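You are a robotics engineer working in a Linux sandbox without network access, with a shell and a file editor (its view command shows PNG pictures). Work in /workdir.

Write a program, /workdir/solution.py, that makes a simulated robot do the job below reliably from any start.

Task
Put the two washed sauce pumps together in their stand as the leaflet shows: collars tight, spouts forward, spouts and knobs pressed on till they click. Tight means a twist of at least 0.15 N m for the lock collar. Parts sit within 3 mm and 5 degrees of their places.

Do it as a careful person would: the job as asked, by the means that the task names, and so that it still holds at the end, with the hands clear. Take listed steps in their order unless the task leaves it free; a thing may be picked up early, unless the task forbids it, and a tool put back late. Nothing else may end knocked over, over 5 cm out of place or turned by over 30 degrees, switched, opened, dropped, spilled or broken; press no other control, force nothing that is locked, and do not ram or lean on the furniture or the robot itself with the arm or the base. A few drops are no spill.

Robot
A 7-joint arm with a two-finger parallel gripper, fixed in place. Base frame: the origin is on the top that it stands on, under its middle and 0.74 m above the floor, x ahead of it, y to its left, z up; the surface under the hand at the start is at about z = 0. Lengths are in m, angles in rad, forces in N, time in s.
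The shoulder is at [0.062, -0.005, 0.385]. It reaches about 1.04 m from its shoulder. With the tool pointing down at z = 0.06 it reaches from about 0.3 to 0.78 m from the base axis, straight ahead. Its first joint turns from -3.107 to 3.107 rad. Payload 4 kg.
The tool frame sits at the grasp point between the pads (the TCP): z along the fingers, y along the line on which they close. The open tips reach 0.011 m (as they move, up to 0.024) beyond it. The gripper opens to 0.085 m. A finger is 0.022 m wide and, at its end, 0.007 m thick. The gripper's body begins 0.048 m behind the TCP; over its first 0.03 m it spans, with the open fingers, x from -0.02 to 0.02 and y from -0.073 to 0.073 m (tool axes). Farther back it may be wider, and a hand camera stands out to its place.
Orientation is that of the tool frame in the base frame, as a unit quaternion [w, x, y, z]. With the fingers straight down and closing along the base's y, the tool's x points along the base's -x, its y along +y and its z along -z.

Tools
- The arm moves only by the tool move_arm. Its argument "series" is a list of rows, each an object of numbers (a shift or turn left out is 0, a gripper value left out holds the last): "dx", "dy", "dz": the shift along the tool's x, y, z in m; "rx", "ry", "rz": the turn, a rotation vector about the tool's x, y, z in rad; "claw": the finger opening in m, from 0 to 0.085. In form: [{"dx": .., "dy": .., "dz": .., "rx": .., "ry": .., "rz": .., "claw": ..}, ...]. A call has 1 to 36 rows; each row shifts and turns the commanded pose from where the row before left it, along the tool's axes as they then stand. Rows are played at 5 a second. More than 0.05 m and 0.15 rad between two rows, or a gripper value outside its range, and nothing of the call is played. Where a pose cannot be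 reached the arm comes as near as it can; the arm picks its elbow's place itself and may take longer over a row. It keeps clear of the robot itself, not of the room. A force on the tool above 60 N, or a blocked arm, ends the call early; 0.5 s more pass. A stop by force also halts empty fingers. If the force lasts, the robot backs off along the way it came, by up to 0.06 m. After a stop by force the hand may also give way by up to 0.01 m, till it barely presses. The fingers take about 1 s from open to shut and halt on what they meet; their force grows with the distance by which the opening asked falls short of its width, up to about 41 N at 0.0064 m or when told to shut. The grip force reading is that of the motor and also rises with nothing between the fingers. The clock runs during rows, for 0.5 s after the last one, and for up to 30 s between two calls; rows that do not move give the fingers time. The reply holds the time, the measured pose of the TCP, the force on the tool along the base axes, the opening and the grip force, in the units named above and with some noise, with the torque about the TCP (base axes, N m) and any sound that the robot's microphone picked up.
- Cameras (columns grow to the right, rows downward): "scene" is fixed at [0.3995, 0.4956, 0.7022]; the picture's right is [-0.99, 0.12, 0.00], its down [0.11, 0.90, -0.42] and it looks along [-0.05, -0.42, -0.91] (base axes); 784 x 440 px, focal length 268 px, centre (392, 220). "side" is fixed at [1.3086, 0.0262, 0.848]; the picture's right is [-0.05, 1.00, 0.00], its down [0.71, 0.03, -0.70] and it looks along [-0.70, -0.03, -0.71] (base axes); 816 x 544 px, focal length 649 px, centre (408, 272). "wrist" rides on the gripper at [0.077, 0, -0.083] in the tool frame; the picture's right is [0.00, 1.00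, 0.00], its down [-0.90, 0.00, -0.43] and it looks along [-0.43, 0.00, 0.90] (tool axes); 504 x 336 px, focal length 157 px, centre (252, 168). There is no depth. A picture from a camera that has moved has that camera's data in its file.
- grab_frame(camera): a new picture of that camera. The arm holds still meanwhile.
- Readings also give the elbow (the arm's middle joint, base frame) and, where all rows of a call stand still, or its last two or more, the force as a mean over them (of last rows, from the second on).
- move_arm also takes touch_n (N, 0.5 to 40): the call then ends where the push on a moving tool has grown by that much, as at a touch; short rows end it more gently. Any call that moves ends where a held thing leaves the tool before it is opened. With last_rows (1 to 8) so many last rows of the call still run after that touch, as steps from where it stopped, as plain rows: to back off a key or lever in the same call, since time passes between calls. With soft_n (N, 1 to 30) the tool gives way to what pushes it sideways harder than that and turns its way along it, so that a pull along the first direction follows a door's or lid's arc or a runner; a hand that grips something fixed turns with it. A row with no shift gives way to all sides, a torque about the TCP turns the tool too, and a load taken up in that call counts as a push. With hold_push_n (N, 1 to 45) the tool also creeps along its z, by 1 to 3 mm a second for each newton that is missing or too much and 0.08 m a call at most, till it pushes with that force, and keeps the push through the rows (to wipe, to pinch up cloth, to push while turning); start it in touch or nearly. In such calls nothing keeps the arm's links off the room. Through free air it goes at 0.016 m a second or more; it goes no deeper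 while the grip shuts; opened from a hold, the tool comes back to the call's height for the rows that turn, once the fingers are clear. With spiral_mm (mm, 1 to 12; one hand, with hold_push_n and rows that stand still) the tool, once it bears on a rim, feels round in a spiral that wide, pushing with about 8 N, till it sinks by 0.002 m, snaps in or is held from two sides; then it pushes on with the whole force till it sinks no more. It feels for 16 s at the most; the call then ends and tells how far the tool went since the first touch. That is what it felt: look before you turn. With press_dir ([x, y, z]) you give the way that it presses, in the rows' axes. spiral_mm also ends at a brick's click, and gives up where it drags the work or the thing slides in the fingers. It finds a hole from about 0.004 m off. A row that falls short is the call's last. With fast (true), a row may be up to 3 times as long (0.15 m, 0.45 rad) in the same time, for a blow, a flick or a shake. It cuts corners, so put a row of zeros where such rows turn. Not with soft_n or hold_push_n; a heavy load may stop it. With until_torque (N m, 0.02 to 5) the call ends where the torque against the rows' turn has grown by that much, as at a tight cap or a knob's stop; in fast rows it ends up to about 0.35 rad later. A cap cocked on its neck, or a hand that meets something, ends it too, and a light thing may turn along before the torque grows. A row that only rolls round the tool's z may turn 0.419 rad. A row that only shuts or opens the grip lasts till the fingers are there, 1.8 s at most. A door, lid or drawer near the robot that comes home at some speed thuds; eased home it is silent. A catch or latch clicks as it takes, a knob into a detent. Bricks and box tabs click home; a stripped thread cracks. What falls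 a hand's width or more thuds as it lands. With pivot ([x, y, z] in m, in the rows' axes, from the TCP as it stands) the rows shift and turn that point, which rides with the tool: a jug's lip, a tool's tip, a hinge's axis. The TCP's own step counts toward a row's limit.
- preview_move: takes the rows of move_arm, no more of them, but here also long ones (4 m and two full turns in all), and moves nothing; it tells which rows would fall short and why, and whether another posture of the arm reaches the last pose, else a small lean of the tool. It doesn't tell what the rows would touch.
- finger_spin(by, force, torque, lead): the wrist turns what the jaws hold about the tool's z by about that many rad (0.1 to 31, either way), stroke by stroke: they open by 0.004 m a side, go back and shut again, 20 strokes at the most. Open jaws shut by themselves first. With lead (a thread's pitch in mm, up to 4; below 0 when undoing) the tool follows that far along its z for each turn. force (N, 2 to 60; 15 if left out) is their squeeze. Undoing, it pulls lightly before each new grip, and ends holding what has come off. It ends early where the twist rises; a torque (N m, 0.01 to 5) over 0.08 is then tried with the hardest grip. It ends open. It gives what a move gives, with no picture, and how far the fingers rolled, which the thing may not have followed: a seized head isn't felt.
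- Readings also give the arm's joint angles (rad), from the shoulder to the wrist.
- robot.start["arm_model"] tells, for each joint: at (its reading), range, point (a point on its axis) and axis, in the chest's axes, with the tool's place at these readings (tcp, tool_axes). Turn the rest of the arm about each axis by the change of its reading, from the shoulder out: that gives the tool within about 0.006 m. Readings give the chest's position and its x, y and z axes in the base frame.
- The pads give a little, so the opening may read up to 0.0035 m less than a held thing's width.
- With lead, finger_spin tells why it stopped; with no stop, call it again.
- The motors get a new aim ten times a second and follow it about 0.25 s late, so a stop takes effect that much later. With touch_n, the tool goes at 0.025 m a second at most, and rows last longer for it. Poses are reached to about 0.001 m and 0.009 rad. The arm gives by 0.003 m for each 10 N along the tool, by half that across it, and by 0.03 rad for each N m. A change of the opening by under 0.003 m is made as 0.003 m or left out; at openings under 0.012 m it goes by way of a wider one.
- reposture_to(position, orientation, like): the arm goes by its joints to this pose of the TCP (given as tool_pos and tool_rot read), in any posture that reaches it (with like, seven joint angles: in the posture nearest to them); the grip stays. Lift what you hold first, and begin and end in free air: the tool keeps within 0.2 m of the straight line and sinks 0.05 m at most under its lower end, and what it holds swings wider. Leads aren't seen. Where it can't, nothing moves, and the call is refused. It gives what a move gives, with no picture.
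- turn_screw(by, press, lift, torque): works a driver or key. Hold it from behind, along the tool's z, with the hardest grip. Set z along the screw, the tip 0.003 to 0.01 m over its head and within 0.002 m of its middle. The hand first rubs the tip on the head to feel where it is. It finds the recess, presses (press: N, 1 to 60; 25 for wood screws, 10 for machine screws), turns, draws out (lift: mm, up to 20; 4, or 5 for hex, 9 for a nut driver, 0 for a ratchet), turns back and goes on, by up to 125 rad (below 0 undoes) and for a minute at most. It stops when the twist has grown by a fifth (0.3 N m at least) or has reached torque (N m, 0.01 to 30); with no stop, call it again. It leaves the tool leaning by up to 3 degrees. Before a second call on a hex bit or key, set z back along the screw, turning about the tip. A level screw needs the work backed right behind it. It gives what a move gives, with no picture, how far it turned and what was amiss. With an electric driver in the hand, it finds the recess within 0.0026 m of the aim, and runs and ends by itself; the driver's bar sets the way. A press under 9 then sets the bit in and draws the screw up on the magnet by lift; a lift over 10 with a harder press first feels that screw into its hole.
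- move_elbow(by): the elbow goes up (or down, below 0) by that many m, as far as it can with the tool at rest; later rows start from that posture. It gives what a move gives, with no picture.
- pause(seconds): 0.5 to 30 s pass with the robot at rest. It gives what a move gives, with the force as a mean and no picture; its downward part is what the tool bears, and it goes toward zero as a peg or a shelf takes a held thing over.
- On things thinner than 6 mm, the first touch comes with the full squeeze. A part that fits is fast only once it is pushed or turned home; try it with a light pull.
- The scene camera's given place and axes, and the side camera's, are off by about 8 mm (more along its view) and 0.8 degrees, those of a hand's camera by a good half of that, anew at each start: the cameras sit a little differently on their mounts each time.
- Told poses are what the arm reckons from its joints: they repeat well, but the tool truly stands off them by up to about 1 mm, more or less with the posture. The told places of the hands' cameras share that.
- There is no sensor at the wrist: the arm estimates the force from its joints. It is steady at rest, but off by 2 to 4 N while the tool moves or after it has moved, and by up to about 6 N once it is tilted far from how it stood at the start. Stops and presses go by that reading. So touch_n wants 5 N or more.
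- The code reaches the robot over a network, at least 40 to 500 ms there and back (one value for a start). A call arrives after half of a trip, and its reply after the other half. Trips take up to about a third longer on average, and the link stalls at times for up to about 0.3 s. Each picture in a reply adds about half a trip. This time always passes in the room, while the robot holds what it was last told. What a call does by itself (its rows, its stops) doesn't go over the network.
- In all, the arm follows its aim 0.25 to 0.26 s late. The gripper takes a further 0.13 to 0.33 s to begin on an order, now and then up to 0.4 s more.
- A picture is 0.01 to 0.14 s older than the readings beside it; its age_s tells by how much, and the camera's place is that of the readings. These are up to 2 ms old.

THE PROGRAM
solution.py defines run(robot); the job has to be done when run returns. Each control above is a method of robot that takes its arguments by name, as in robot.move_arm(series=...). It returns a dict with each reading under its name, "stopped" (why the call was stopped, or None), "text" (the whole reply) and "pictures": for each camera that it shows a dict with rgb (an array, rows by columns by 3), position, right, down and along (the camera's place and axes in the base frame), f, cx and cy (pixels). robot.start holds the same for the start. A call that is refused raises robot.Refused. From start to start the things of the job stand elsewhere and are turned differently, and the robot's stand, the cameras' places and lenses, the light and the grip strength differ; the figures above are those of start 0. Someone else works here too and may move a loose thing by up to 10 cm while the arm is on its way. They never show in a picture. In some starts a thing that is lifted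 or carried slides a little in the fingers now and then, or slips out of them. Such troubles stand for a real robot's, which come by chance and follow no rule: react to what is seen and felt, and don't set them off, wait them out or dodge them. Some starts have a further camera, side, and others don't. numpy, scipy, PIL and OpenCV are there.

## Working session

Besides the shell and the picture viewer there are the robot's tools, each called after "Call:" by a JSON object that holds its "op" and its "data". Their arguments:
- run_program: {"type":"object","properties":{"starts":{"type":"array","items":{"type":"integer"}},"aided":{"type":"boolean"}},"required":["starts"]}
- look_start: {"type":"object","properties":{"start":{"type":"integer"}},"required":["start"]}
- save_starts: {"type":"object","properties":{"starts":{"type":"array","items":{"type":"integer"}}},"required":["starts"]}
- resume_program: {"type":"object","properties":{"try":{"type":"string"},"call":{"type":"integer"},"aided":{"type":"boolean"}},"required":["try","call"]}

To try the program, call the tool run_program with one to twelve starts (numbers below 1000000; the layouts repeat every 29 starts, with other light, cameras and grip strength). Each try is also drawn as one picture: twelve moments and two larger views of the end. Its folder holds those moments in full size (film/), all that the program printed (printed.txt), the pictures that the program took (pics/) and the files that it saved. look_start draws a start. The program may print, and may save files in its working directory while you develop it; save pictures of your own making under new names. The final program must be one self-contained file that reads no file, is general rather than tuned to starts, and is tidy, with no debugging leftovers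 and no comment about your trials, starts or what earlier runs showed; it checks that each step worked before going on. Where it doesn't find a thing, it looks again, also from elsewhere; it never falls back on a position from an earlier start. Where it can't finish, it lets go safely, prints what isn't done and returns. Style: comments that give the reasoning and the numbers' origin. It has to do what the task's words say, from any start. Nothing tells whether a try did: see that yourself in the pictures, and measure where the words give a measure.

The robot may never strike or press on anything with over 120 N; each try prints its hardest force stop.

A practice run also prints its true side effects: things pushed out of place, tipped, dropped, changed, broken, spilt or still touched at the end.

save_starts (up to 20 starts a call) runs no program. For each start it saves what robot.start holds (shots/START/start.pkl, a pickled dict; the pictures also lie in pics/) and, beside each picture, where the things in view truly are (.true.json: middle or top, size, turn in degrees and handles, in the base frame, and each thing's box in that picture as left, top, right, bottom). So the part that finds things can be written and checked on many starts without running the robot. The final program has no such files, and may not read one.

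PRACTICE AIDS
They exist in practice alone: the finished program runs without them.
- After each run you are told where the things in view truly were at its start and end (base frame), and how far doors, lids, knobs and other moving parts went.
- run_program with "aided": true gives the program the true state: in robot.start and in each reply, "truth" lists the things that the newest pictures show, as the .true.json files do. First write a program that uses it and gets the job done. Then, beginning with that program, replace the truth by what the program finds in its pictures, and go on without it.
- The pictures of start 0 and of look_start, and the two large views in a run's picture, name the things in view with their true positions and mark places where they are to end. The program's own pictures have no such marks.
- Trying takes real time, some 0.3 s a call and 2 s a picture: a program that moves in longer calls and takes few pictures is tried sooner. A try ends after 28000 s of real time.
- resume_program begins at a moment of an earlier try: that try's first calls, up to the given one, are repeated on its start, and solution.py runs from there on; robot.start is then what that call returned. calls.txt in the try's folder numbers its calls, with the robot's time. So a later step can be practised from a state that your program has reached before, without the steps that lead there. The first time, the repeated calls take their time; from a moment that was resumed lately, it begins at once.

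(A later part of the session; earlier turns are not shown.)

```bash
cd /workdir && cat src/f_room.py src/g_find.py src/h_survey.py
```

```text
# ---------------------------------------------------------------------------
# The room: what stands where, free ways through it, and places to look from.
# ---------------------------------------------------------------------------

# Room to spare on the way: the arm cuts corners by about a centimetre at full speed.
TRAVEL_ROOM = 18 * MM


class Obstacles:
    """Points on everything that the hand has to keep clear of, over a level floor."""

    def __init__(self, things, floor=0.0):
        self.points = np.vstack([apply(t.T, t.kind.points) for t in things])
        self.things, self.floor = things, floor

    def around(self, point, radius):
        """The same, but quicker to ask, for a hand that stays near a point."""
        near = copy.copy(self)
        near.points = self.points[norm(self.points - point) < radius]
        return near

    def room(self, shape, corners, T, enough):
        """How far a shape at a pose is from them; more than enough is not worked out."""
        world = apply(T, corners)
        low, high = world.min(0) - enough, world.max(0) + enough
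        P = self.points
        for k in (2, 0, 1):
            P = P[(P[:, k] > low[k]) & (P[:, k] < high[k])]
        least = min(world[:, 2].min() - self.floor, enough)
        if low[2] < MAT_TOP:
            least = min(least, (world[:, 2] - ground_under(world, self.things)).min())
        return min(least, shape.distance(apply(inv(T), P)).min()) if len(P) else least

    def hand_room(self, T, width, load=None, enough=TRAVEL_ROOM):
        """The same for the hand, and for a load in it: a kind and its pose in the tool frame."""
        shape = hand(round(width / MM))
        least = self.room(shape, shape.corners, T, enough)
        if load:
            least = min(least, self.room(load[0], load[0].points, T @ load[1], enough))
        return least


def chart_line(a, b):
    """Poses from one chart point to another, the first left out, about half a row apart."""
    change = np.abs(b - a)
    length = norm(change[:3] * (1, max(a[0], b[0]) + 0.2, 1)) + HAND_LENGTH * norm(change[4:])
    count = int(max(length / 0.025, (change[1] + change[3]) / 0.12)) + 1
    return [from_chart(a + (b - a) * (k + 1) / count) for k in range(count)]


def route(start, goal, obstacles, width, load=None):
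    """The lowest free way from a chart point to a pose, or None. Low is best for a part that
    might slip."""
    end = to_chart(goal)
    # Next to its two ends the way can't have more room than they have.
    ends = [obstacles.hand_room(T, width, load) - 2 * MM for T in (from_chart(start), goal)]

    def free(poses, needed):
        return all(obstacles.hand_room(T, width, load) >= needed for T in poses)

    direct = chart_line(start, end)
    if free(direct, TRAVEL_ROOM - 2 * MM):
        return direct[:-1] + [goal]
    for height in np.arange(max(start[2], end[2]) + 1e-3, 0.56, 0.025):
        first, last = (np.r_[p[:2], height, p[3:]] for p in (start, end))
        over = chart_line(first, last)
        if free(over[len(over) // 2:] + over[:len(over) // 2], TRAVEL_ROOM - 2 * MM):
            rise, sink = chart_line(start, first), chart_line(last, end)
            if free(rise, min(ends[0], 4 * MM)) and free(sink, min(ends[1], 4 * MM)):
                return rise + over + sink[:-1] + [goal]
            return None
    return None


def travel_cost(start, T):
    """Roughly the seconds that it takes from a chart point to a pose."""
    change = np.abs(to_chart(T) - start)
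    return max(norm(change[:3] * (1, 0.5, 1)) / 0.23, (change[3] + norm(change[4:])) / 0.67)


def tool_turns():
    """Tool orientations to choose from: upright, or leaning by 20 or 40 degrees."""
    leans = [np.eye(3)] + [rot(lean * DEG * np.array([np.cos(a), np.sin(a), 0]))
                           for lean in (20, 40) for a in np.arange(8) * np.pi / 4]
    return np.array([lean @ rot(a * EZ) @ DOWN for lean in leans for a in np.arange(12) * np.pi / 6])


TOOL_TURNS = tool_turns()
# The camera's place in the tool frame, and a line of sight from it that the fingers leave
# free: 17 degrees off the tool's axis, a little above the middle of the picture.
LENS, SIGHT = np.array([0.077, 0, -0.083]), np.array([-0.29, 0, 0.957])


class Room:
    """What the robot knows of the things round it, and its moves among them."""

    def __init__(self, robot):
        self.arm = Arm(robot)
        self.things = [Thing(PEDESTAL, np.eye(4))]
        self.views = []
        # The part in the hand, its pose there, the hold on it, and the tool's pose when it was taken.
        self.held = self.in_hand = self.hold = self.origin = None
        self.lost = {}
        # Until the things are known, the hand keeps above the tallest, the leaflet (0.27 m).
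        self.floor = 0.285

    def of(self, kind):
        return [t for t in self.things if t.kind is kind]

    def loose(self, kind):
        return [t for t in self.of(kind) if not t.mounted]

    def lose(self, thing):
        self.things.remove(thing)
        self.lost[thing.kind] = thing.middle

    def others(self, *left_out):
        return [t for t in self.things if t is not self.held and t not in left_out]

    def obstacles(self, *left_out):
        return Obstacles(self.others(*left_out), self.floor)

    def load(self):
        return self.held and (self.held.kind, self.in_hand)

    def snap(self):
        view = self.arm.snap()
        if self.held:
            self.held.T = view.tool @ self.in_hand
            view.held = Thing(self.held.kind, self.held.T)
        self.views.append(view)
        return view

    def way_to(self, T, opening=None):
        width = max(self.arm.width, opening or 0)
        return route(self.arm.chart(), T, self.obstacles(), width, self.load())

    def travel(self, T, opening=None):
        way = self.way_to(T, opening)
        if way is None:
            raise Trouble('no free way was found')
        self.arm.follow(way, opening)

    def look_at(self, point, distance=0.2, wish=EZ, unlike=(), target=None, side=np.zeros(3)):
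        """Take a picture of a point from about that far and from about the wished direction,
        from another one than these earlier pictures, with the camera on that side of the hand."""
        toward = np.tile(-TOOL_TURNS @ SIGHT, (3, 1))
        extra = np.repeat([0, 0.06, 0.13], len(TOOL_TURNS))
        eyes = point + toward * (distance + extra)[:, None]
        poses = np.tile(np.eye(4), (len(eyes), 1, 1))
        poses[:, :3, :3] = np.tile(TOOL_TURNS, (3, 1, 1))
        poses[:, :3, 3] = eyes - poses[:, :3, :3] @ LENS
        cost = strain(poses) + 25 * extra + 12 * (1 - toward @ unit(wish)) + 3 * (1 + poses[:, 2, 2])
        cost -= 6 * poses[:, :3, 0] @ side
        for view in unlike:
            apart = np.arccos(np.clip(toward @ unit(view.T[:3, 3] - point), -1, 1))
            cost += 4 * np.maximum(1 - apart / (30 * DEG), 0)
        start, obstacles = self.arm.chart(), self.obstacles()
        order = [k for k in np.argsort(cost) if np.isfinite(cost[k])]
        order.sort(key=lambda k: cost[k] + 0.35 * travel_cost(start, poses[k]))
        blocks = [(t.kind, inv(t.T)) for t in self.others(target)]
        tries = 0
        for k in order:
            ahead = point + 0.02 * toward[k]
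            if (obstacles.hand_room(poses[k], self.arm.width, self.load()) < TRAVEL_ROOM
                    or any(kind.hides(apply(back, [ahead]), apply(back, eyes[k]))[0]
                           for kind, back in blocks)):
                continue
            way = self.way_to(poses[k])
            if way and self.arm.can_follow(way):
                self.arm.follow(way)
                return self.snap()
            tries += 1
            if tries > 10:
                break
        raise Trouble('no place to look from was found')


# ---------------------------------------------------------------------------
# Finding things anywhere on the table.
# ---------------------------------------------------------------------------

class Sweep:
    """Pictures laid onto level planes over a patch of the table. What lies in such a plane
    falls onto the same cells from every point of view; the rest is smeared out."""

    def __init__(self, views, frame, low, high, cell):
        self.views, self.frame, self.low, self.cell = views, frame, np.array(low), cell
        self.size = tuple(np.ceil((np.array(high) - low) / cell).astype(int))
        x, y = np.meshgrid(*(np.arange(n) * cell for n in self.size))
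        self.x, self.y = (x + low[0]).astype(np.float32), (y + low[1]).astype(np.float32)
        self.layers = {}

    def _laid(self, z, source):
        """Each picture's source on the plane, with a weight that favours near, steep sight."""
        to_frame = np.array([[self.cell, 0, self.low[0]], [0, self.cell, self.low[1]],
                             [0, 0, z], [0, 0, 1]])
        for view in self.views:
            lens = np.array([[view.f, 0, view.centre[0]], [0, view.f, view.centre[1]], [0, 0, 1]])
            H = lens @ (inv(view.T) @ self.frame @ to_frame)[:3]
            eye = apply(inv(self.frame), view.T[:3, 3]).tolist()
            rise = eye[2] - z
            weight = rise ** 4 / ((self.x - eye[0]) ** 2 + (self.y - eye[1]) ** 2 + rise ** 2) ** 3
            ahead = cv2.warpPerspective(view.clear(), H, self.size, flags=cv2.WARP_INVERSE_MAP)
            depth = (inv(view.T) @ self.frame)[2].tolist()
            weight *= ahead * (depth[0] * self.x + depth[1] * self.y + depth[2] * z + depth[3] > 0)
            yield weight, cv2.warpPerspective(source(view), H, self.size, borderMode=cv2.BORDER_REPLICATE,
                                              flags=cv2.WARP_INVERSE_MAP | cv2.INTER_LINEAR)

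    def colour(self, name, z):
        total, weights = 0, 0.05
        for weight, mask in self._laid(z, lambda view: view.mask(name)):
            total, weights = total + weight * mask, weights + weight
        return total / weights

    def edges(self, level, heading):
        """Evidence of an edge in a plane (levels are 6 mm apart) along one of 12 headings."""
        if level not in self.layers:
            total, weights = 0, 0.3
            for weight, image in self._laid(level * 6 * MM, lambda view: view.image):
                gx, gy = (cv2.Sobel(image, -1, *order, ksize=1) for order in ((1, 0), (0, 1)))
                xx, yy, xy = (cv2.transform(v, np.ones((1, 3))) for v in (gx * gx, gy * gy, gx * gy))
                # Twice the gradient's angle, so that dark on light counts like light on dark.
                # It saturates at 25 grey levels, and clutter of all headings cancels out.
                scale = weight / (xx + yy + 25 ** 2)
                total, weights = total + np.dstack([(yy - xx) * scale, -2 * xy * scale]), weights + weight
            self.layers[level] = cv2.GaussianBlur(total / weights[..., None], (0, 0), 0.6)
        if (level, heading) not in self.layers:
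            twice = 2 * heading * np.pi / 12
            along = np.array([[np.cos(twice), np.sin(twice)]])
            self.layers[level, heading] = cv2.transform(self.layers[level], along)
        return self.layers[level, heading]

    def match(self, kind, T):
        """For each cell, how well the kind's edges fit with the pose T moved there."""
        eye = apply(inv(T), EZ * 5)
        P, tangent, _ = kind.edges(eye)
        shown = ~kind.hides(P, eye)
        P, tangent = apply(T, P[shown]), unit(tangent[shown]) @ T[:3, :3].T
        level = np.abs(tangent[:, 2]) < 0.7
        keys = np.c_[P[:, :2] / self.cell, P[:, 2] / (6 * MM),
                     np.arctan2(tangent[:, 1], tangent[:, 0]) * 12 / np.pi][level].round().astype(int)
        keys = keys[::max(1, len(keys) // 70)]
        total = np.zeros(self.size[::-1], np.float32)
        for x, y, z, heading in keys:
            there = np.s_[max(y, 0):min(y, 0) or None, max(x, 0):min(x, 0) or None]
            here = np.s_[max(-y, 0):min(-y, 0) or None, max(-x, 0):min(-x, 0) or None]
            total[here] += self.edges(max(z, 0), heading % 12)[there]
        return total / len(keys)

    def place(self, row, column):
        return self.frame @ flat(self.x[row, column], self.y[row, column])

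    def best(self, kind, T, headings, count=1, bonus=0.0):
        """Scores and poses of the best matches, with the pose T turned to any of these headings.
        bonus is added to each cell's score."""
        score, which = np.full(self.size[::-1], -9.0), np.zeros(self.size[::-1])
        for heading in headings:
            match = self.match(kind, flat(0, 0, 0, heading) @ T) + bonus
            which[match > score] = heading
            score = np.maximum(score, match)
        rows, columns = np.nonzero(score == cv2.dilate(score, np.ones((7, 7))))
        cells = sorted(zip(rows, columns), key=lambda cell: -score[cell])[:count]
        return [(score[cell], self.place(*cell) @ flat(0, 0, 0, which[cell]) @ T) for cell in cells]

    def covers(self, point):
        cell = (apply(inv(self.frame), point)[:2] - self.low) / self.cell
        return (cell > 0).all() and (cell < self.size).all()

    def only_near(self, x, y, radius):
        return np.where(np.hypot(self.x - x, self.y - y) < radius, 0, -5)


def resting(kind, down, ground=0.0):
    """The kind lying with that side down, its middle over the origin."""
    R = between(down, -EZ) if down[2] < 0.99 else rot(np.pi * EX)
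    middle = R @ kind.middle
    return pose((-middle[0], -middle[1], ground - (kind.points @ R[2]).min()), R)


# The mats' middles in the frame of the stand (x forward). They may lie some cm off these.
MAT_PLACES = {PARTS_MAT: (0.0, 0.245), JAR_MAT: (0.0, -0.235)}


def find_bench(views):
    """The stand's frame, roughly, from the two green mats at its sides; and the share of the
    less visible mat that shows."""
    sweep = Sweep(views, np.eye(4), (-0.6, -1.1), (1.2, 1.1), 0.01)
    green = (sweep.colour('green', MAT_TOP) > 0.2).astype(np.float32)
    x, y = np.meshgrid(*[np.arange(-45, 46) * 0.01] * 2)
    best = (-1, None, 0)
    for yaw in np.arange(0, 360, 5) * DEG:
        ahead, left = np.cos(yaw) * x + np.sin(yaw) * y, np.cos(yaw) * y - np.sin(yaw) * x
        shares = []
        for place in MAT_PLACES.values():
            mat = (np.abs(ahead - place[0]) < MAT_HALF[0]) & (np.abs(left - place[1]) < MAT_HALF[1])
            shares.append(cv2.filter2D(green, -1, (mat / mat.sum()).astype(np.float32),
                                       borderType=cv2.BORDER_CONSTANT))
        # The stand faces the table's front, and so away from the robot.
        score = (shares[0] + shares[1]) * (np.cos(yaw) * sweep.x + np.sin(yaw) * sweep.y > 0)
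        cell = np.unravel_index(score.argmax(), score.shape)
        if score[cell] > best[0]:
            best = (score[cell], sweep.place(*cell) @ flat(0, 0, 0, yaw), min(s[cell] for s in shares))
    return best[1:]


def find_fixtures(views, frame, mount):
    """The stand, the two mats and the leaflet. The camera's mount is fitted along with them."""
    sweep = Sweep(views, frame, (-0.5, -0.5), (0.25, 0.5), 4 * MM)
    headings = np.arange(-12, 12.1, 1.5) * DEG
    fixtures = [Thing(kind, sweep.best(kind, np.eye(4), headings, 1, sweep.only_near(*at, 0.09))[0][1], views)
                for kind, at in {STAND: (0, 0), **MAT_PLACES}.items()]
    calibrate(mount, fixtures, fixtures, (8, 6, 5, 4, 4, 3, 3, 2, 2, 2, 1.5, 1.5))
    # The leaflet stands behind the stand and leans back by 31 degrees. Its foot can be mistaken
    # for other lines, so each guess is checked by all four edges in the board's own plane.
    sweep = Sweep(views, fixtures[0].T, (-0.55, -0.45), (0, 0.45), 4 * MM)
    behind, leaning = sweep.only_near(-0.24, 0, 0.16), up(6 * MM) @ turn(EY, 59 * DEG)
    guesses = [guess for heading in headings for guess in sweep.best(LEAFLET, leaning, [heading], 3, behind)]
    boards = []
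    for _, T in sorted(guesses, key=lambda guess: -guess[0])[:30]:
        plane = Sweep(views, T, (-0.32, -0.36), (0.02, 0.36), 4 * MM)
        boards += plane.best(LEAFLET, np.eye(4), [0], 1, np.where(np.abs(plane.x) < 5 * MM, 0, -5))
    boards = [Thing(LEAFLET, T, views) for _, T in sorted(boards, key=lambda board: -board[0])[:6]]
    for board in boards:
        fit(board, views, fixtures, spread(20, 2, 1, 3), (6, 6) + COARSE)
    return fixtures + [max(boards, key=lambda board: support(board, views, fixtures)[0])]


def ground_under(P, things, margin=0.0):
    """The height of the table under points, or of a mat if they are that far within its edge."""
    height = np.zeros(len(P))
    for mat in things:
        if mat.kind in MAT_PLACES:
            height[(np.abs(apply(inv(mat.T), P)[:, :2]) < MAT_HALF - margin).all(1)] = MAT_TOP
    return height


def float_of(thing, others):
    """How far a thing is above the table and the mats; below 0 if it reaches into them."""
    P = apply(thing.T, thing.kind.points)
    return (P[:, 2] - ground_under(P, others, 2.5 * MM)).min()


def overlap(a, b):
    """How deep two things reach into each other; below 0 if they are apart."""
    apart = norm(a.middle - b.middle)
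    if apart > a.kind.radius + b.kind.radius + 0.01:
        return -0.01
    inside = [-p.kind.distance(apply(inv(p.T) @ q.T, q.kind.points)).min() for p, q in ((a, b), (b, a))]
    # Two that lie in the same place have no face within the other.
    return max(*inside, min(a.kind.radius, b.kind.radius) * 0.7 - apart)


def belief(thing, views, others):
    """How well pictures bear out a thing, by its edges and by its colour. A thing that is
    there gets 0.45 to 0.85; a chance fit on other things seldom gets over 0.4."""
    edges, share = support(thing, views, others)
    edges *= min(2 * share, 1)
    if thing.kind.colour is None:
        return edges
    return np.sqrt(edges * max(paint(thing, views, others, thing.kind.colour), 0))


BELIEVED = 0.41


def turned(kind, T, R):
    """A pose after a rotation, in the base's axes, about the kind's middle."""
    middle = apply(T, kind.middle)
    return pose(middle, R) @ pose(-middle) @ T


def nearest_rest(thing, rests):
    """Of these directions in a thing's frame, the one that points down most; in the base's axes."""
    return thing.T[:3, :3] @ max(rests, key=lambda rest: -thing.T[2, :3] @ rest)


def square_up(thing):
    """Give a round thing the spin in which its y axis is level. A ring has no top or bottom."""
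    if thing.kind is BALL:
        thing.T = pose(thing.middle - BALL.middle)
    if thing.kind is RING and thing.T[2, 2] < 0:
        thing.T = turned(RING, thing.T, rot(np.pi * thing.T[:3, 0]))
    if thing.kind.turns == 0:
        thing.T = thing.T @ turn(EZ, np.arctan2(-thing.T[2, 1], -thing.T[2, 0]))


def refine(thing, views, others):
    """Fit a loose thing, and give the belief in it. A small one shows its height and lean only
    roughly; on level ground they are known from the way it rests, unless it clearly leans."""
    kind = thing.kind
    square_up(thing)
    level = Thing(kind, turned(kind, thing.T, between(nearest_rest(thing, kind.rests + kind.falls), -EZ)))
    fit(thing, views, others, spread(6, 4, 8, 10), COARSE)
    rating, thing.level = belief(thing, views, others), False
    if kind.radius < 30 * MM:
        P = apply(level.T, kind.points)
        ground = ground_under([thing.middle], others)[0] if P[:, 2].min() < 0.05 else PLATE_TOP
        level.T[2, 3] += ground - P[:, 2].min()
        fit(level, views, others, spread(6, 0.1, 0.1, 10), COARSE)
        if float_of(level, others) > -1.5 * MM and belief(level, views, others) > rating - 0.05:
            thing.T, thing.level, rating = level.T, True, max(rating, belief(level, views, others))
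    square_up(thing)
    return rating


def rate(kind, poses, views, others):
    """Fit a thing from each of these poses, and from the twins of the best. Gives them with
    their ratings, the best first. A pose that only a fall brings about needs more proof."""
    def rated(T):
        thing = Thing(kind, T, views)
        rating = refine(thing, views, others)
        usual, unusual = (nearest_rest(thing, rests)[2] for rests in (kind.rests, kind.rests + kind.falls))
        return rating - 0.06 * (unusual < usual) - 0.05 * (kind.radius < 30 * MM and not thing.level), thing

    found = sorted(map(rated, poses), key=lambda sighting: -sighting[0])
    found += [rated(turned(kind, thing.T, rot(np.pi * thing.T[:3, :3] @ axis)))
              for _, thing in found[:4] for axis in kind.twins]
    return sorted(found, key=lambda sighting: -sighting[0])


def guess(kind, sweep, others, bonus, ground, rests):
    """Poses in which the pictures may show a thing of that kind."""
    guesses = []
    for down in rests:
        T = resting(kind, down, ground)
        # Headings so close that the outline moves by 5 mm from one to the next.
        turns = kind.turns if abs(down[2]) > 0.99 else 1
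        headings = np.arange(0, 2 * np.pi / turns, 5 * MM / kind.radius) if turns else [0]
        coloured = sweep.colour(kind.colour, apply(T, kind.middle)[2]) if kind.colour else 0
        found = sweep.best(kind, T, headings, 6, bonus + coloured)
        # The best two of each way to rest are always tried.
        guesses += [(score + (k < 2), T) for k, (score, T) in enumerate(found) if score > 0.1]
    poses = [T for _, T in sorted(guesses, key=lambda guess: -guess[0])[:14]]
    # Thin, shiny parts that stand in their seats on the mat show little in a level plane.
    for mat in others:
        if mat.kind is PARTS_MAT and ground < 0.05:
            seats = [mat.T @ flat(x * MM, y * MM, MAT_TOP) for x, y in SEATS.get(kind, ())]
            poses += [T @ turn(EZ, yaw * DEG) for T in seats if sweep.covers(T[:3, 3])
                      for yaw in range(0, 360 * kind.turns or 1, 30)]
    return poses


def find_parts(sweep, known, wanted, fallen=False, ground=MAT_TOP / 2, hints=()):
    """Up to the wanted number of each kind, lying at about that height beside the known things.
    hints are further poses to try."""
    found = []
    # What lies on a blue mat belongs to another job.
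    size = round(0.05 / sweep.cell)
    foreign = cv2.blur(sweep.colour('blue', MAT_TOP), (size, size)) > 0.25
    for kind, count in wanted.items():
        others = known + found
        taken = np.uint8(foreign & (kind not in (JAR, COVER)))
        for other in others:
            P = apply(inv(sweep.frame) @ other.T, other.kind.points)
            if other.kind not in (LEAFLET, PEDESTAL):
                P = P[np.abs(P[:, 2] - ground - 20 * MM) < 8 * MM]
            if len(P) and other.kind not in MAT_PLACES and (ground < 0.05 or other.kind is not COVER):
                hull = cv2.convexHull(np.int32((P[:, :2] - sweep.low) / sweep.cell))
                cv2.fillConvexPoly(taken, hull, 1)
        poses = guess(kind, sweep, others, -5.0 * taken, ground, kind.rests + kind.falls * fallen)
        for rating, thing in rate(kind, poses + list(hints), sweep.views, others):
            solid = [t for t in known + found if t.kind not in MAT_PLACES]
            if (count and rating > BELIEVED and all(overlap(thing, t) < 5 * MM for t in solid)
                    and -7 * MM < float_of(thing, others) < ground + 8 * MM):
                found.append(thing)
                count -= 1
    return found


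# ---------------------------------------------------------------------------
# The survey: one look over the whole bench.
# ---------------------------------------------------------------------------

# The patch of the table that the job takes up, in the stand's frame.
BENCH = (-0.33, -0.56), (0.27, 0.58)


def locate_bench(room):
    """The stand's frame, roughly: from the first pictures, or else by looking round."""
    arm = room.arm
    views = [View(picture, np.zeros(6), *((arm.T, arm.width) if name == 'wrist' else ()))
             for name, picture in arm.robot.start['pictures'].items()]
    arm.follow([shifted(arm.T, EZ * max(0.34 - arm.T[2, 3], 0.01))], 0.085)
    for bearing in (0, 45, -45, 90, -90, None):
        frame, share = find_bench(views)
        if share > 0.3:
            return frame
        if bearing is not None:
            views.append(room.look_at(rot(bearing * DEG * EZ) @ EX * 0.5, 0.45))
    raise Trouble('the two green mats were not found')


def look_over(room, frame, distance):
    """Two rows of pictures, a fifth of a metre apart, so that each spot shows in several."""
    ys = np.linspace(-0.42, 0.42, 5) * (-1 if apply(inv(frame), room.arm.T[:3, 3])[1] > 0 else 1)
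    stops = [(0.08, y, EX) for y in ys] + [(-0.13, y, EY * np.sign(y + 0.01)) for y in ys[::-1]]
    views = []
    for x, y, lean in stops:
        with contextlib.suppress(Trouble):
            views.append(room.look_at(apply(frame, (x, y, 0)), distance, frame[:3, :3] @ (EZ + 0.35 * lean)))
    return views


def missing_parts(room):
    return {kind: count - len(room.of(kind)) for kind, count in KIT.items() if len(room.of(kind)) < count}


def search_bench(room, frame, views, fallen=False):
    """Add the parts that are still missing, where these pictures show them."""
    sweep = Sweep(views, frame, *BENCH, 3 * MM)
    room.things += find_parts(sweep, room.others(), missing_parts(room), fallen)


def read_labels(stand, views):
    """Turn the stand's frame to face the way that its labels do; gives the y of the bay with the
    red label. The labels are 80 by 20 mm, halfway up the bays' front walls."""
    def share(colour, x, y):
        P = apply(stand.T, [(x * 63.5 * MM, (y * BAY_PITCH / 2 + along) * MM, z * MM)
                            for along in range(-24, 25, 4) for z in range(18, 35, 4)])
        shown = [(view, P[view.shows(P, [stand])]) for view in views]
        return max([view.at(view.mask(colour), view.project(Q)[None]).mean() for view, Q in shown
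                    if len(Q) > 20], default=0)

    readings = {(x, y): share('red', x, y) + max(share('yellow', x, -y), share('orange', x, -y))
                for x in (1, -1) for y in (1, -1)}
    x, y = max(readings, key=readings.get)
    if readings[x, y] < 0.25:
        return None
    stand.T = stand.T @ turn(EZ, np.pi * (x < 0))
    return x * y * BAY_PITCH / 2 * MM


def survey(room):
    """Find everything; gives the stand and the y of its ketchup bay."""
    frame = locate_bench(room)
    views = look_over(room, frame, 0.39)
    fixtures = find_fixtures(views, frame, room.arm.mount)
    if min(support(thing, views, fixtures)[0] for thing in fixtures) < 0.33:
        views += look_over(room, fixtures[0].T, 0.45)
        fixtures = find_fixtures(views, frame, room.arm.mount)
    stand = fixtures[0]
    room.things += fixtures
    search_bench(room, stand.T, views)
    # A part that wasn't found may be in the way; a jar or a plunger is up to 0.15 m high.
    room.floor = 0.15 * bool(missing_parts(room))
    # Near pictures with the hand turned all round lay bare how the camera is mounted.
    start = room.arm.chart()
    rolls = np.array([60, 140, 220, 300])[::1 if start[3] < np.pi else -1] * DEG
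    bearing = to_chart(pose(stand.middle, DOWN))[1]
    near = []
    for roll in rolls:
        side = rot((bearing + roll) * EZ) @ -EX
        near.append(room.look_at(stand.middle, 0.19, EZ + 0.4 * side, target=stand, side=side))
    near.append(room.look_at(stand.middle, 0.22, stand.T[:3, :3] @ (EZ + EX), target=stand))
    level = fixtures[:3] + [t for t in room.things if t.kind in (COLLAR, RING) and tilt_of(t.T) < DEG]
    for thing in level:
        thing.views = views + near
    calibrate(room.arm.mount, level, room.things, COARSE + (1.5, 1.5))
    ketchup = read_labels(stand, near)
    if ketchup is None:
        near.append(room.look_at(stand.middle, 0.22, stand.T[:3, :3] @ (EZ - EX), target=stand))
        ketchup = read_labels(stand, near + views)
    if ketchup is None:
        raise Trouble("the stand's labels could not be read")
    if missing_parts(room):
        search_bench(room, stand.T, look_over(room, stand.T, 0.28))
    room.floor = 0.0
    return stand, ketchup
```

```bash
cd /workdir && cat src/i_grasp.py src/j_handle.py
```

```text
# ---------------------------------------------------------------------------
# Choosing a grip that suits both where a part lies and where it is to go.
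# ---------------------------------------------------------------------------

SPINS = np.arange(24) * 15 * DEG
# The hand comes in and backs off along its axis by this much, and lifts a part by that much:
# enough to draw a cover out of its holder, which is 33 mm deep.
BACK_OFF, LIFT = 55 * MM, 45 * MM
# A part waits this far above its host while the camera looks past it.
HOVER = 35 * MM


class Place:
    """Where a part is to be set down: a pose in the frame of its host.

    entry: from how far above that pose the two can touch.
    play: the room to each side on the way in; 0 on open ground.
    guide: a rod that the part has to be threaded on first.
    """

    def __init__(self, host, offset, entry=0.0, play=0.0, guide=None):
        self.host, self.offset, self.entry, self.play, self.guide = host, offset, entry, play, guide

    @property
    def T(self):
        return self.host.T @ self.offset

    def after(self, motion):
        return Place(self.host, self.offset @ motion, self.entry, self.play, self.guide)


def likenesses(kind):
    """The turns of a part, in its own frame, that change nothing."""
    return [turn(EZ, angle) for angle in SPINS[::24 // (kind.turns or 24)]]


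def backed(T, by):
    return T @ up(-by)


class Grips:
    """All ways to hold a kind: tool poses in its frame, their holds, and what speaks against each."""

    def __init__(self, kind):
        self.kind, self.fitting, rows = kind, {}, []
        for hold in kind.holds:
            a, b, width, closing, cost = hold
            axis, length, tip = unit(b - a), norm(b - a), tip_reach(width)
            if kind.turns == 0:
                sides = [EY]
            else:
                sides = [rot(axis * spin) @ EY for spin in SPINS] if closing is None else [closing, -closing]
            for pitch, aside, deep in itertools.product(SPINS, (0, -7, 7), (-6, -3, 0, 3, 5, 7, 10, 14)):
                # The hold's line in the plane of the pads, which are 22 mm wide and 37 mm long.
                middle = np.array([aside * MM, 0, tip - deep * MM])
                line = middle + np.outer(np.linspace(-0.5, 0.5, 21) * length, rot(-pitch * EY) @ -EZ)
                line = line[(np.abs(line[:, 0]) < 11 * MM) & (line[:, 2] < tip) & (line[:, 2] > tip - 37 * MM)]
                contact = length * len(line) / 21
                if contact < min(6 * MM, 0.99 * length):
                    continue
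                margin = min(11 * MM - abs(line[:, 0].mean()), tip - line[:, 2].mean())
                if margin < 2.4 * MM:
                    continue
                against = (cost + 2.5 * max(1 - contact / min(length, 14 * MM), 0)
                           + 2.5 * max(1 - margin / (6 * MM), 0) + 0.03 * abs(aside))
                for y in sides:
                    R = np.array([np.cross(y, -axis), y, -axis]).T @ rot(pitch * EY)
                    rows.append((pose((a + b) / 2 - R @ middle, R), hold, against))
        self.T, self.cost = np.array([row[0] for row in rows]), np.array([row[2] for row in rows])
        self.holds = [row[1] for row in rows]
        self.width = np.array([hold[2] for hold in self.holds])

    def room(self, k, gap, back=0.0):
        """How far the part is from the hand, opened by gap on each side and backed off."""
        if (k, gap, back) not in self.fitting:
            P = apply(inv(backed(self.T[k], back)), self.kind.points)
            self.fitting[k, gap, back] = hand(round((self.width[k] + 2 * gap) / MM)).distance(P).min()
        return self.fitting[k, gap, back]


grips_of = functools.lru_cache(maxsize=None)(Grips)


def awkwardness(tools, width, rise):
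    """What speaks against tool poses that have to be reached from that much higher up."""
    raised = tools + pose(EZ * rise) - np.eye(4)
    back = tools.copy()
    back[..., :3, 3] -= BACK_OFF * tools[..., :3, 2]
    lean = 1 + tools[..., 2, 2]
    cost = np.maximum(np.maximum(strain(tools), strain(raised)), strain(back)) + 6 * lean
    # The fingers' lowest corner has to stay above the table; at 80 degrees of lean the hand does not.
    low = (tools[..., 2, 3] + tools[..., 2, 2] * tip_reach(width) - np.abs(tools[..., 2, 0]) * 11 * MM
           - np.abs(tools[..., 2, 1]) * (width / 2 + 10 * MM))
    return np.where((low < MM) | (lean > 0.85), np.inf, cost)


def free_gap(grips, k, tool, obstacles, gaps, rise=0.0):
    """The widest of these gaps beside a part with which the hand is free at a pose and on its
    way to or from there; None if there is none."""
    width = grips.width[k]

    def free(T, opening, needed):
        return obstacles.hand_room(T, opening, enough=needed + MM) >= needed

    if not all(free(shifted(tool, EZ * h), width, 1.2 * MM) for h in np.arange(0, rise + MM, 15 * MM)):
        return None
    for gap in gaps:
        gap = min(gap, (0.085 - width) / 2)
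        if free(tool, width + gap, 1.2 * MM) and all(
                free(backed(tool, back), width + 2 * gap, (1.2 + 50 * back) * MM)
                and grips.room(k, gap, back) > min(gap - MM, 2 * MM) for back in np.arange(4) * BACK_OFF / 3):
            return gap
    return None


PICK_GAPS, RELEASE_GAPS = (11 * MM, 7 * MM, 4 * MM), (6 * MM, 3 * MM)


class Plan:
    def __init__(self, cost, hold, part, tool, gap, place, release):
        self.cost, self.hold, self.part, self.tool, self.place = cost, hold, part, tool, place
        self.opening, self.release = hold[2] + 2 * gap, hold[2] + 2 * release


def plans(room, thing, places, firm=False, lift=LIFT):
    """Ways to lift a thing and bring it to any of these places in one grip, the easiest first.
    firm allows only the kind's first hold."""
    kind, grips = thing.kind, grips_of(thing.kind)
    parts = [thing.T @ like for like in likenesses(kind)]
    if kind is RING and tilt_of(thing.T) > 60 * DEG:
        parts += [turned(RING, T, rot(np.pi * T[:3, 0])) for T in parts]
    places = [place.after(like) for place in places for like in likenesses(kind)]
    obstacles = room.obstacles(thing)
    picks = np.array(parts)[:, None] @ grips.T
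    pick_cost = awkwardness(picks, grips.width, lift)
    pick_cost += 0.1 * (3 - np.sum(picks[..., :3, :3] * room.arm.T[:3, :3], (-1, -2)))
    usable = np.flatnonzero(np.isfinite(pick_cost.min(0))
                            & [hold is kind.holds[0] or not firm for hold in grips.holds])
    place_cost = np.full((len(places), len(grips.T)), np.inf)
    for j, place in enumerate(places):
        tools = place.T @ grips.T[usable]
        place_cost[j, usable] = awkwardness(tools, grips.width[usable], place.entry + HOVER)
        # The camera should see the host, with no tall neighbour in between.
        if place.play:
            mouth = apply(place.T, EZ * (place.entry + 2 * MM))
            eyes = tools[:, :3, :3] @ LENS + tools[:, :3, 3] + EZ * (place.entry + HOVER)
            for other in room.others(thing, place.host, place.guide):
                if other.mounted and norm(other.middle - mouth) < 0.15:
                    back = inv(other.T)
                    place_cost[j, usable] += 1.5 * other.kind.hides(apply(back, eyes), apply(back, mouth), 0)
    pick_order, place_order = pick_cost.argsort(0), place_cost.argsort(0)
    near_pick = obstacles.around(thing.middle, 0.48)

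    @functools.lru_cache(maxsize=None)
    def pick_gap(k, i):
        return free_gap(grips, k, picks[i, k], near_pick, PICK_GAPS, lift)

    @functools.lru_cache(maxsize=None)
    def release_gap(k, j):
        return free_gap(grips, k, places[j].T @ grips.T[k], obstacles, RELEASE_GAPS, places[j].entry + HOVER)

    def enter(k, a, b):
        if a < len(parts) and b < len(places):
            cost = grips.cost[k] + pick_cost[pick_order[a, k], k] + place_cost[place_order[b, k], k]
            if np.isfinite(cost):
                heapq.heappush(queue, (cost, k, a, b, False))

    # The costly checks are made only for the most promising grip at a time.
    queue = []
    for k in usable:
        enter(k, 0, 0)
    for _ in range(6000):
        if not queue:
            return
        cost, k, a, b, checked = heapq.heappop(queue)
        i, j = pick_order[a, k], place_order[b, k]
        if checked:
            yield Plan(cost, grips.holds[k], parts[i], picks[i, k], pick_gap(k, i), places[j], release_gap(k, j))
            enter(k, a + 1, b)
        elif grips.room(k, 0.6 * MM) < 0:
            continue
        elif pick_gap(k, i) is None:
            enter(k, a + 1, b)
        elif release_gap(k, j) is None:
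            enter(k, a, b + 1)
        else:
            narrow = max(PICK_GAPS[0] - pick_gap(k, i), 0) + max(RELEASE_GAPS[0] - release_gap(k, j), 0)
            heapq.heappush(queue, (cost + 0.2 * narrow / MM, k, a, b, True))


def open_places(room, thing, down=-EZ):
    """The two roomiest spots on the mats where a thing may be set down for a new grip."""
    kind, others = thing.kind, room.others(thing)
    points = np.vstack([apply(t.T, t.kind.points) for t in others])
    points = points[points[:, 2] > MAT_TOP + 2 * MM, :2]
    spots = []
    for mat in (t for t in others if t.kind in MAT_PLACES):
        for x, y in itertools.product(np.arange(-4, 6) * 0.02, np.arange(-3, 4) * 0.02):
            clear = norm(points - apply(mat.T, (x, y, 0))[:2]).min()
            spots.append((clear, mat, flat(x, y)))
    spots = [max((s for s in spots if s[1].kind is mat), key=lambda s: s[0]) for mat in MAT_PLACES]
    rest = resting(kind, down, MAT_TOP)
    wide = norm(apply(rest, kind.points)[:, :2]).max()
    headings = SPINS[:1] if kind.turns == 0 and abs(down[2]) > 0.99 else SPINS[::2]
    return [Place(mat, at @ turn(EZ, heading) @ rest)
            for clear, mat, at in spots if clear > wide + 8 * MM for heading in headings]


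def peg_places(room, thing):
    """A spout can't stand; it waits on one of the mat's pegs, which are 13 mm high."""
    mat = room.of(PARTS_MAT)[0]
    places = [Place(mat, flat(x * MM, y * MM, MAT_TOP, heading), 13 * MM, 0.9 * MM)
              for x, y in SPOUT_PEGS for heading in SPINS]
    return vacant(room, thing, places)


def vacant(room, thing, places):
    """Those of the places where the thing would be clear of all but its host."""
    return [place for place in places
            if all(overlap(Thing(thing.kind, place.T), other) < -3 * MM
                   for other in room.others(thing, place.host) if not (other.kind is VALVE and other.mounted))]


# ---------------------------------------------------------------------------
# Finding a part again, taking it and setting it down.
# ---------------------------------------------------------------------------

def look_twice(room, point, distance, target=None):
    """Two near pictures from different directions, which tell heights too."""
    views = [room.look_at(point, distance, target=target)]
    with contextlib.suppress(Trouble):
        views.append(room.look_at(point, distance, unlike=views, target=target))
    return views


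def find_near(room, kind, point, views, reach, left_out=None):
    """A thing of that kind within reach of a point, on the table or on a pump's plate, or None."""
    frame = room.of(STAND)[0].T
    centre = apply(inv(frame), point)[:2]
    sweep = Sweep(views, frame, centre - reach, centre + reach, 2 * MM)
    hints = [left_out.T] if left_out else []
    grounds = [MAT_TOP / 2]
    if kind.radius < 60 * MM and any(t.mounted and norm(t.middle - point) < 0.2 for t in room.of(COVER)):
        grounds.insert(0 if point[2] > 0.1 and left_out else 1, PLATE_TOP)
    for ground in grounds:
        for thing in find_parts(sweep, room.others(left_out), {kind: 1}, True, ground, hints):
            return thing
    return None


def inspect(room, thing):
    """Measure a loose thing from near by. Someone may have moved it, or one of its neighbours,
    by up to 0.1 m; it is then found again or given up as lost."""
    for _ in range(3):
        point = thing.middle
        views = look_twice(room, point, 0.15 + 0.9 * thing.kind.radius, thing)
        seen = find_near(room, thing.kind, point, views, 0.025, thing)
        seen = seen or find_near(room, thing.kind, point, views, 0.14, thing)
        if seen is None:
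            room.lose(thing)
            raise Trouble(f'the {thing.kind.name} is no longer where it was')
        thing.T, thing.level, thing.views = seen.T, seen.level, views
        for other in room.others(thing):
            if other.kind in KIT and not other.mounted and norm(other.middle - point) < 0.22:
                edges, share = support(other, views, room.others())
                if share > 0.7 and edges < 0.15:
                    other.T = (find_near(room, other.kind, other.middle, views, 0.14, other) or other).T
        if norm(thing.middle - point) < 0.04:
            return


def hunt(room, kind):
    """Look for a missing part: round the place where one was lost, then over the whole bench."""
    if kind in room.lost:
        point = room.lost.pop(kind) * (1, 1, 0)
        views = []
        for wish in (EZ, EZ + 0.7 * EY, EZ - 0.7 * EY, EZ + 0.7 * EX):
            with contextlib.suppress(Trouble):
                views.append(room.look_at(point, 0.3, room.of(STAND)[0].T[:3, :3] @ wish, views))
        thing = views and find_near(room, kind, point, views, 0.22)
        if thing:
            room.things.append(thing)
            return
    for distance in (0.3, 0.39):
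        frame = room.of(STAND)[0].T
        search_bench(room, frame, look_over(room, frame, distance), True)
        if room.loose(kind):
            return
    raise Trouble(f'no {kind.name} was found')


def reach_for(room, choices):
    """Go to just before the first of these plans' grips that the arm can get to."""
    for plan in itertools.islice(choices, 12):
        way = room.way_to(backed(plan.tool, BACK_OFF), plan.opening)
        if way and room.arm.can_follow(way + [plan.tool, shifted(plan.tool, EZ * LIFT)]):
            room.arm.follow(way, plan.opening)
            return plan
    return None


def close_on(room, tool, width):
    """Go the last stretch to a grip, wary of a touch, and shut the fingers on that width."""
    arm = room.arm
    # The force reading wanders by 4 N in motion, so 11 N is a sure touch.
    touched = arm.feel(tool, 11)
    if not touched:
        arm.settle(tool)
        opening = arm.width
        arm.jaws(0)
        if abs(arm.width - width) < 3.5 * MM and arm.width > MM:
            return
        arm.jaws(opening)
    arm.follow([backed(tool, BACK_OFF)], stride=0.02)
    raise Trouble('the hand met something on its way in' if touched else 'the fingers missed the part')


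def take(room, thing, plan):
    """From just before the grip: check the part once more, grip it and lift it."""
    arm, others = room.arm, room.others(thing)
    view = room.snap()
    thing.T = plan.part
    fit(thing, thing.views + [view] * 2, others, spread(2, 0.1, 0.1, 3) if thing.level else spread(2, 1, 2, 3))
    edges, share = support(thing, [view], others)
    if (share > 0.4 and edges < 0.18) or gap(thing.T, plan.part)[0] > 6 * MM:
        raise Trouble(f'the {thing.kind.name} was moved')
    close_on(room, thing.T @ inv(plan.part) @ plan.tool, plan.hold[2])
    # The pads have drawn the hold's line into their middle plane.
    room.held, room.in_hand, room.hold = thing, inv(arm.T) @ thing.T, plan.hold
    a, b = apply(room.in_hand, plan.hold[:2])
    room.in_hand = pose((a + b) / 2 * (1, 0, 1), between(unit(b - a), unit((b - a) * (1, 0, 1)))) \
        @ pose(-(a + b) / 2) @ room.in_hand
    room.origin = arm.T
    arm.follow([shifted(arm.T, EZ * LIFT)], stride=0.02)


def measure_in_hand(room, view):
    """The part can only have slid along the pads and turned between them."""
    kind, others, axes = room.held.kind, room.others(), view.tool[:3, :3]
    doubt = np.array([2 * MM, 0.7 * MM, 0.7 * MM, 0.7 * DEG, 3 * DEG, 0.7 * DEG])
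    if room.hold[3] is None and kind.turns:
        # Held by a round section, it may also have turned about that.
        doubt[3:] = np.maximum(doubt[3:], 5 * DEG * np.abs(room.in_hand[:3, 2]))
    start = view.held.T

    def tried(T, scale):
        view.held.T = T
        fit(view.held, [view], others, doubt * (scale, 1, scale, 1, scale, 1), COARSE, axes)
        return support(view.held, [view], others)[0], view.held.T

    rating, T = tried(start, 1)
    if rating < 0.45:
        # It may have slid down, or swung about the pads.
        grip = view.tool @ up(tip_reach(room.hold[2]) - 8 * MM)
        for slide, swing in itertools.product((0, 4 * MM, 9 * MM), (0, 9 * DEG, -9 * DEG)):
            other, at = tried(shifted(grip @ turn(EY, swing) @ inv(grip) @ start, -EZ * slide), 3)
            if other - 0.05 > rating:
                rating, T = other - 0.05, at
    view.held.T = room.held.T = T
    room.in_hand = inv(view.tool) @ T


def take_aim(room, place):
    """From above a place, measure the part and its host in one picture, so that the errors of
    camera and arm cancel. Gives the tool's poses where the two first meet and at the end."""
    view = room.snap()
    measure_in_hand(room, view)
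    goal = place.T
    if place.play:
        host = Thing(place.host.kind, place.host.T)
        fit(host, [view], room.others(place.host), spread(1.2, 0.4, 0.1, 0.7))
        goal = host.T @ place.offset
    mouth = shifted(goal, EZ * place.entry)
    if place.guide:
        rod = Thing(place.guide.kind, goal @ inv(place.T) @ place.guide.T)
        fit(rod, [view], room.others(place.guide), spread(0.5, 0.1, 0.4, 1))
        mouth[:2, 3] = apply(rod.T, EZ * rod.kind.points[:, 2].max())[:2]
    return mouth @ inv(room.in_hand), goal @ inv(room.in_hand)


def work_in(room, place, mouth, seat):
    """Lower the part to its seat. Where it stands on a rim, feel round for the way in: first
    along the camera's line of sight, where the aim is least sure. Gives how far it is still up."""
    arm = room.arm
    top, bottom = mouth[2, 3], seat[2, 3]

    def on_line(height, aside):
        T = blend(seat, mouth, np.clip((height - bottom) / max(top - bottom, MM), 0, 1))
        T[2, 3] = height
        return shifted(T, aside)

    def sink(height, aside):
        arm.settle(on_line(height, aside))
        # 4 mm beyond the seat is enough to make a touch of 7 N.
        arm.feel(on_line(bottom - 4 * MM * (room.held.kind is not BALL), aside), 7)
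        return arm.T[2, 3]

    sight = unit((arm.T[:3, :3] @ -LENS) * (1, 1, 0))
    pattern = [np.zeros(3)] + [rot(angle * DEG * EZ) @ sight * ring * 1.3 * place.play for ring, angle in (
        (1, 0), (1, 180), (1, 90), (1, 270), (2, 0), (2, 180), (1.5, 45), (1.5, 225), (1.5, 135), (1.5, 315))]
    centre, height = np.zeros(3), sink(top + 3 * MM, np.zeros(3))
    steps = pattern[1:]
    # After a touch the hand gives way by up to 2 mm; the lowest rim stands 7 mm above its seat.
    while place.play and height > bottom + 4.2 * MM and steps:
        aside = centre + steps.pop(0)
        arm.play([shifted(arm.T, EZ * 2.5 * MM)])
        reached = sink(height + 2.5 * MM, aside)
        if reached < height - 3.5 * MM:
            centre, height, steps = aside, reached, pattern[1:]
    return arm.T[2, 3] - bottom


def let_go(room, opening):
    arm = room.arm
    thing, room.held = room.held, None
    thing.T = arm.T @ room.in_hand
    arm.jaws(opening)
    arm.follow([backed(arm.T, BACK_OFF)], stride=0.02)


def set_down(room, place, opening, forces=()):
    """Carry the held part to a place and set it down there; push it home with these forces."""
    arm, kind = room.arm, room.held.kind
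    for _ in range(3):
        room.travel(shifted(place.T, EZ * (place.entry + HOVER)) @ inv(room.in_hand))
        mouth, seat = take_aim(room, place)
        if gap(arm.T, shifted(mouth, EZ * HOVER))[1] > 2 * DEG:
            # The part hangs askew. Set it straight, and measure again from there.
            arm.follow([shifted(mouth, EZ * HOVER)])
            mouth, seat = take_aim(room, place)
        if abs(arm.width - room.hold[2]) > 4 * MM:
            raise Slipped('the fingers no longer hold the part')
        arm.clicked = False
        arm.follow([shifted(mouth, EZ * 3 * MM)], stride=0.02)
        short = work_in(room, place, mouth, seat)
        # A part that is well on its rod can't fall off, and finds the rest of the way when let go.
        if short < 4.2 * MM or not place.play or (place.guide and short < place.entry - 35 * MM):
            if forces:
                arm.press(forces)
            let_go(room, opening)
            return
        arm.follow([shifted(arm.T, EZ * (place.entry + HOVER - short))], stride=0.02)
    raise Trouble(f'the {kind.name} would not go in')


def put_aside(room):
    """Free the hand safely: set the part back where it was taken."""
    arm = room.arm
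    room.travel(shifted(room.origin, EZ * LIFT))
    arm.feel(shifted(room.origin, -EZ * 2 * MM), 7)
    let_go(room, min(room.hold[2] + 12 * MM, 0.085))
```

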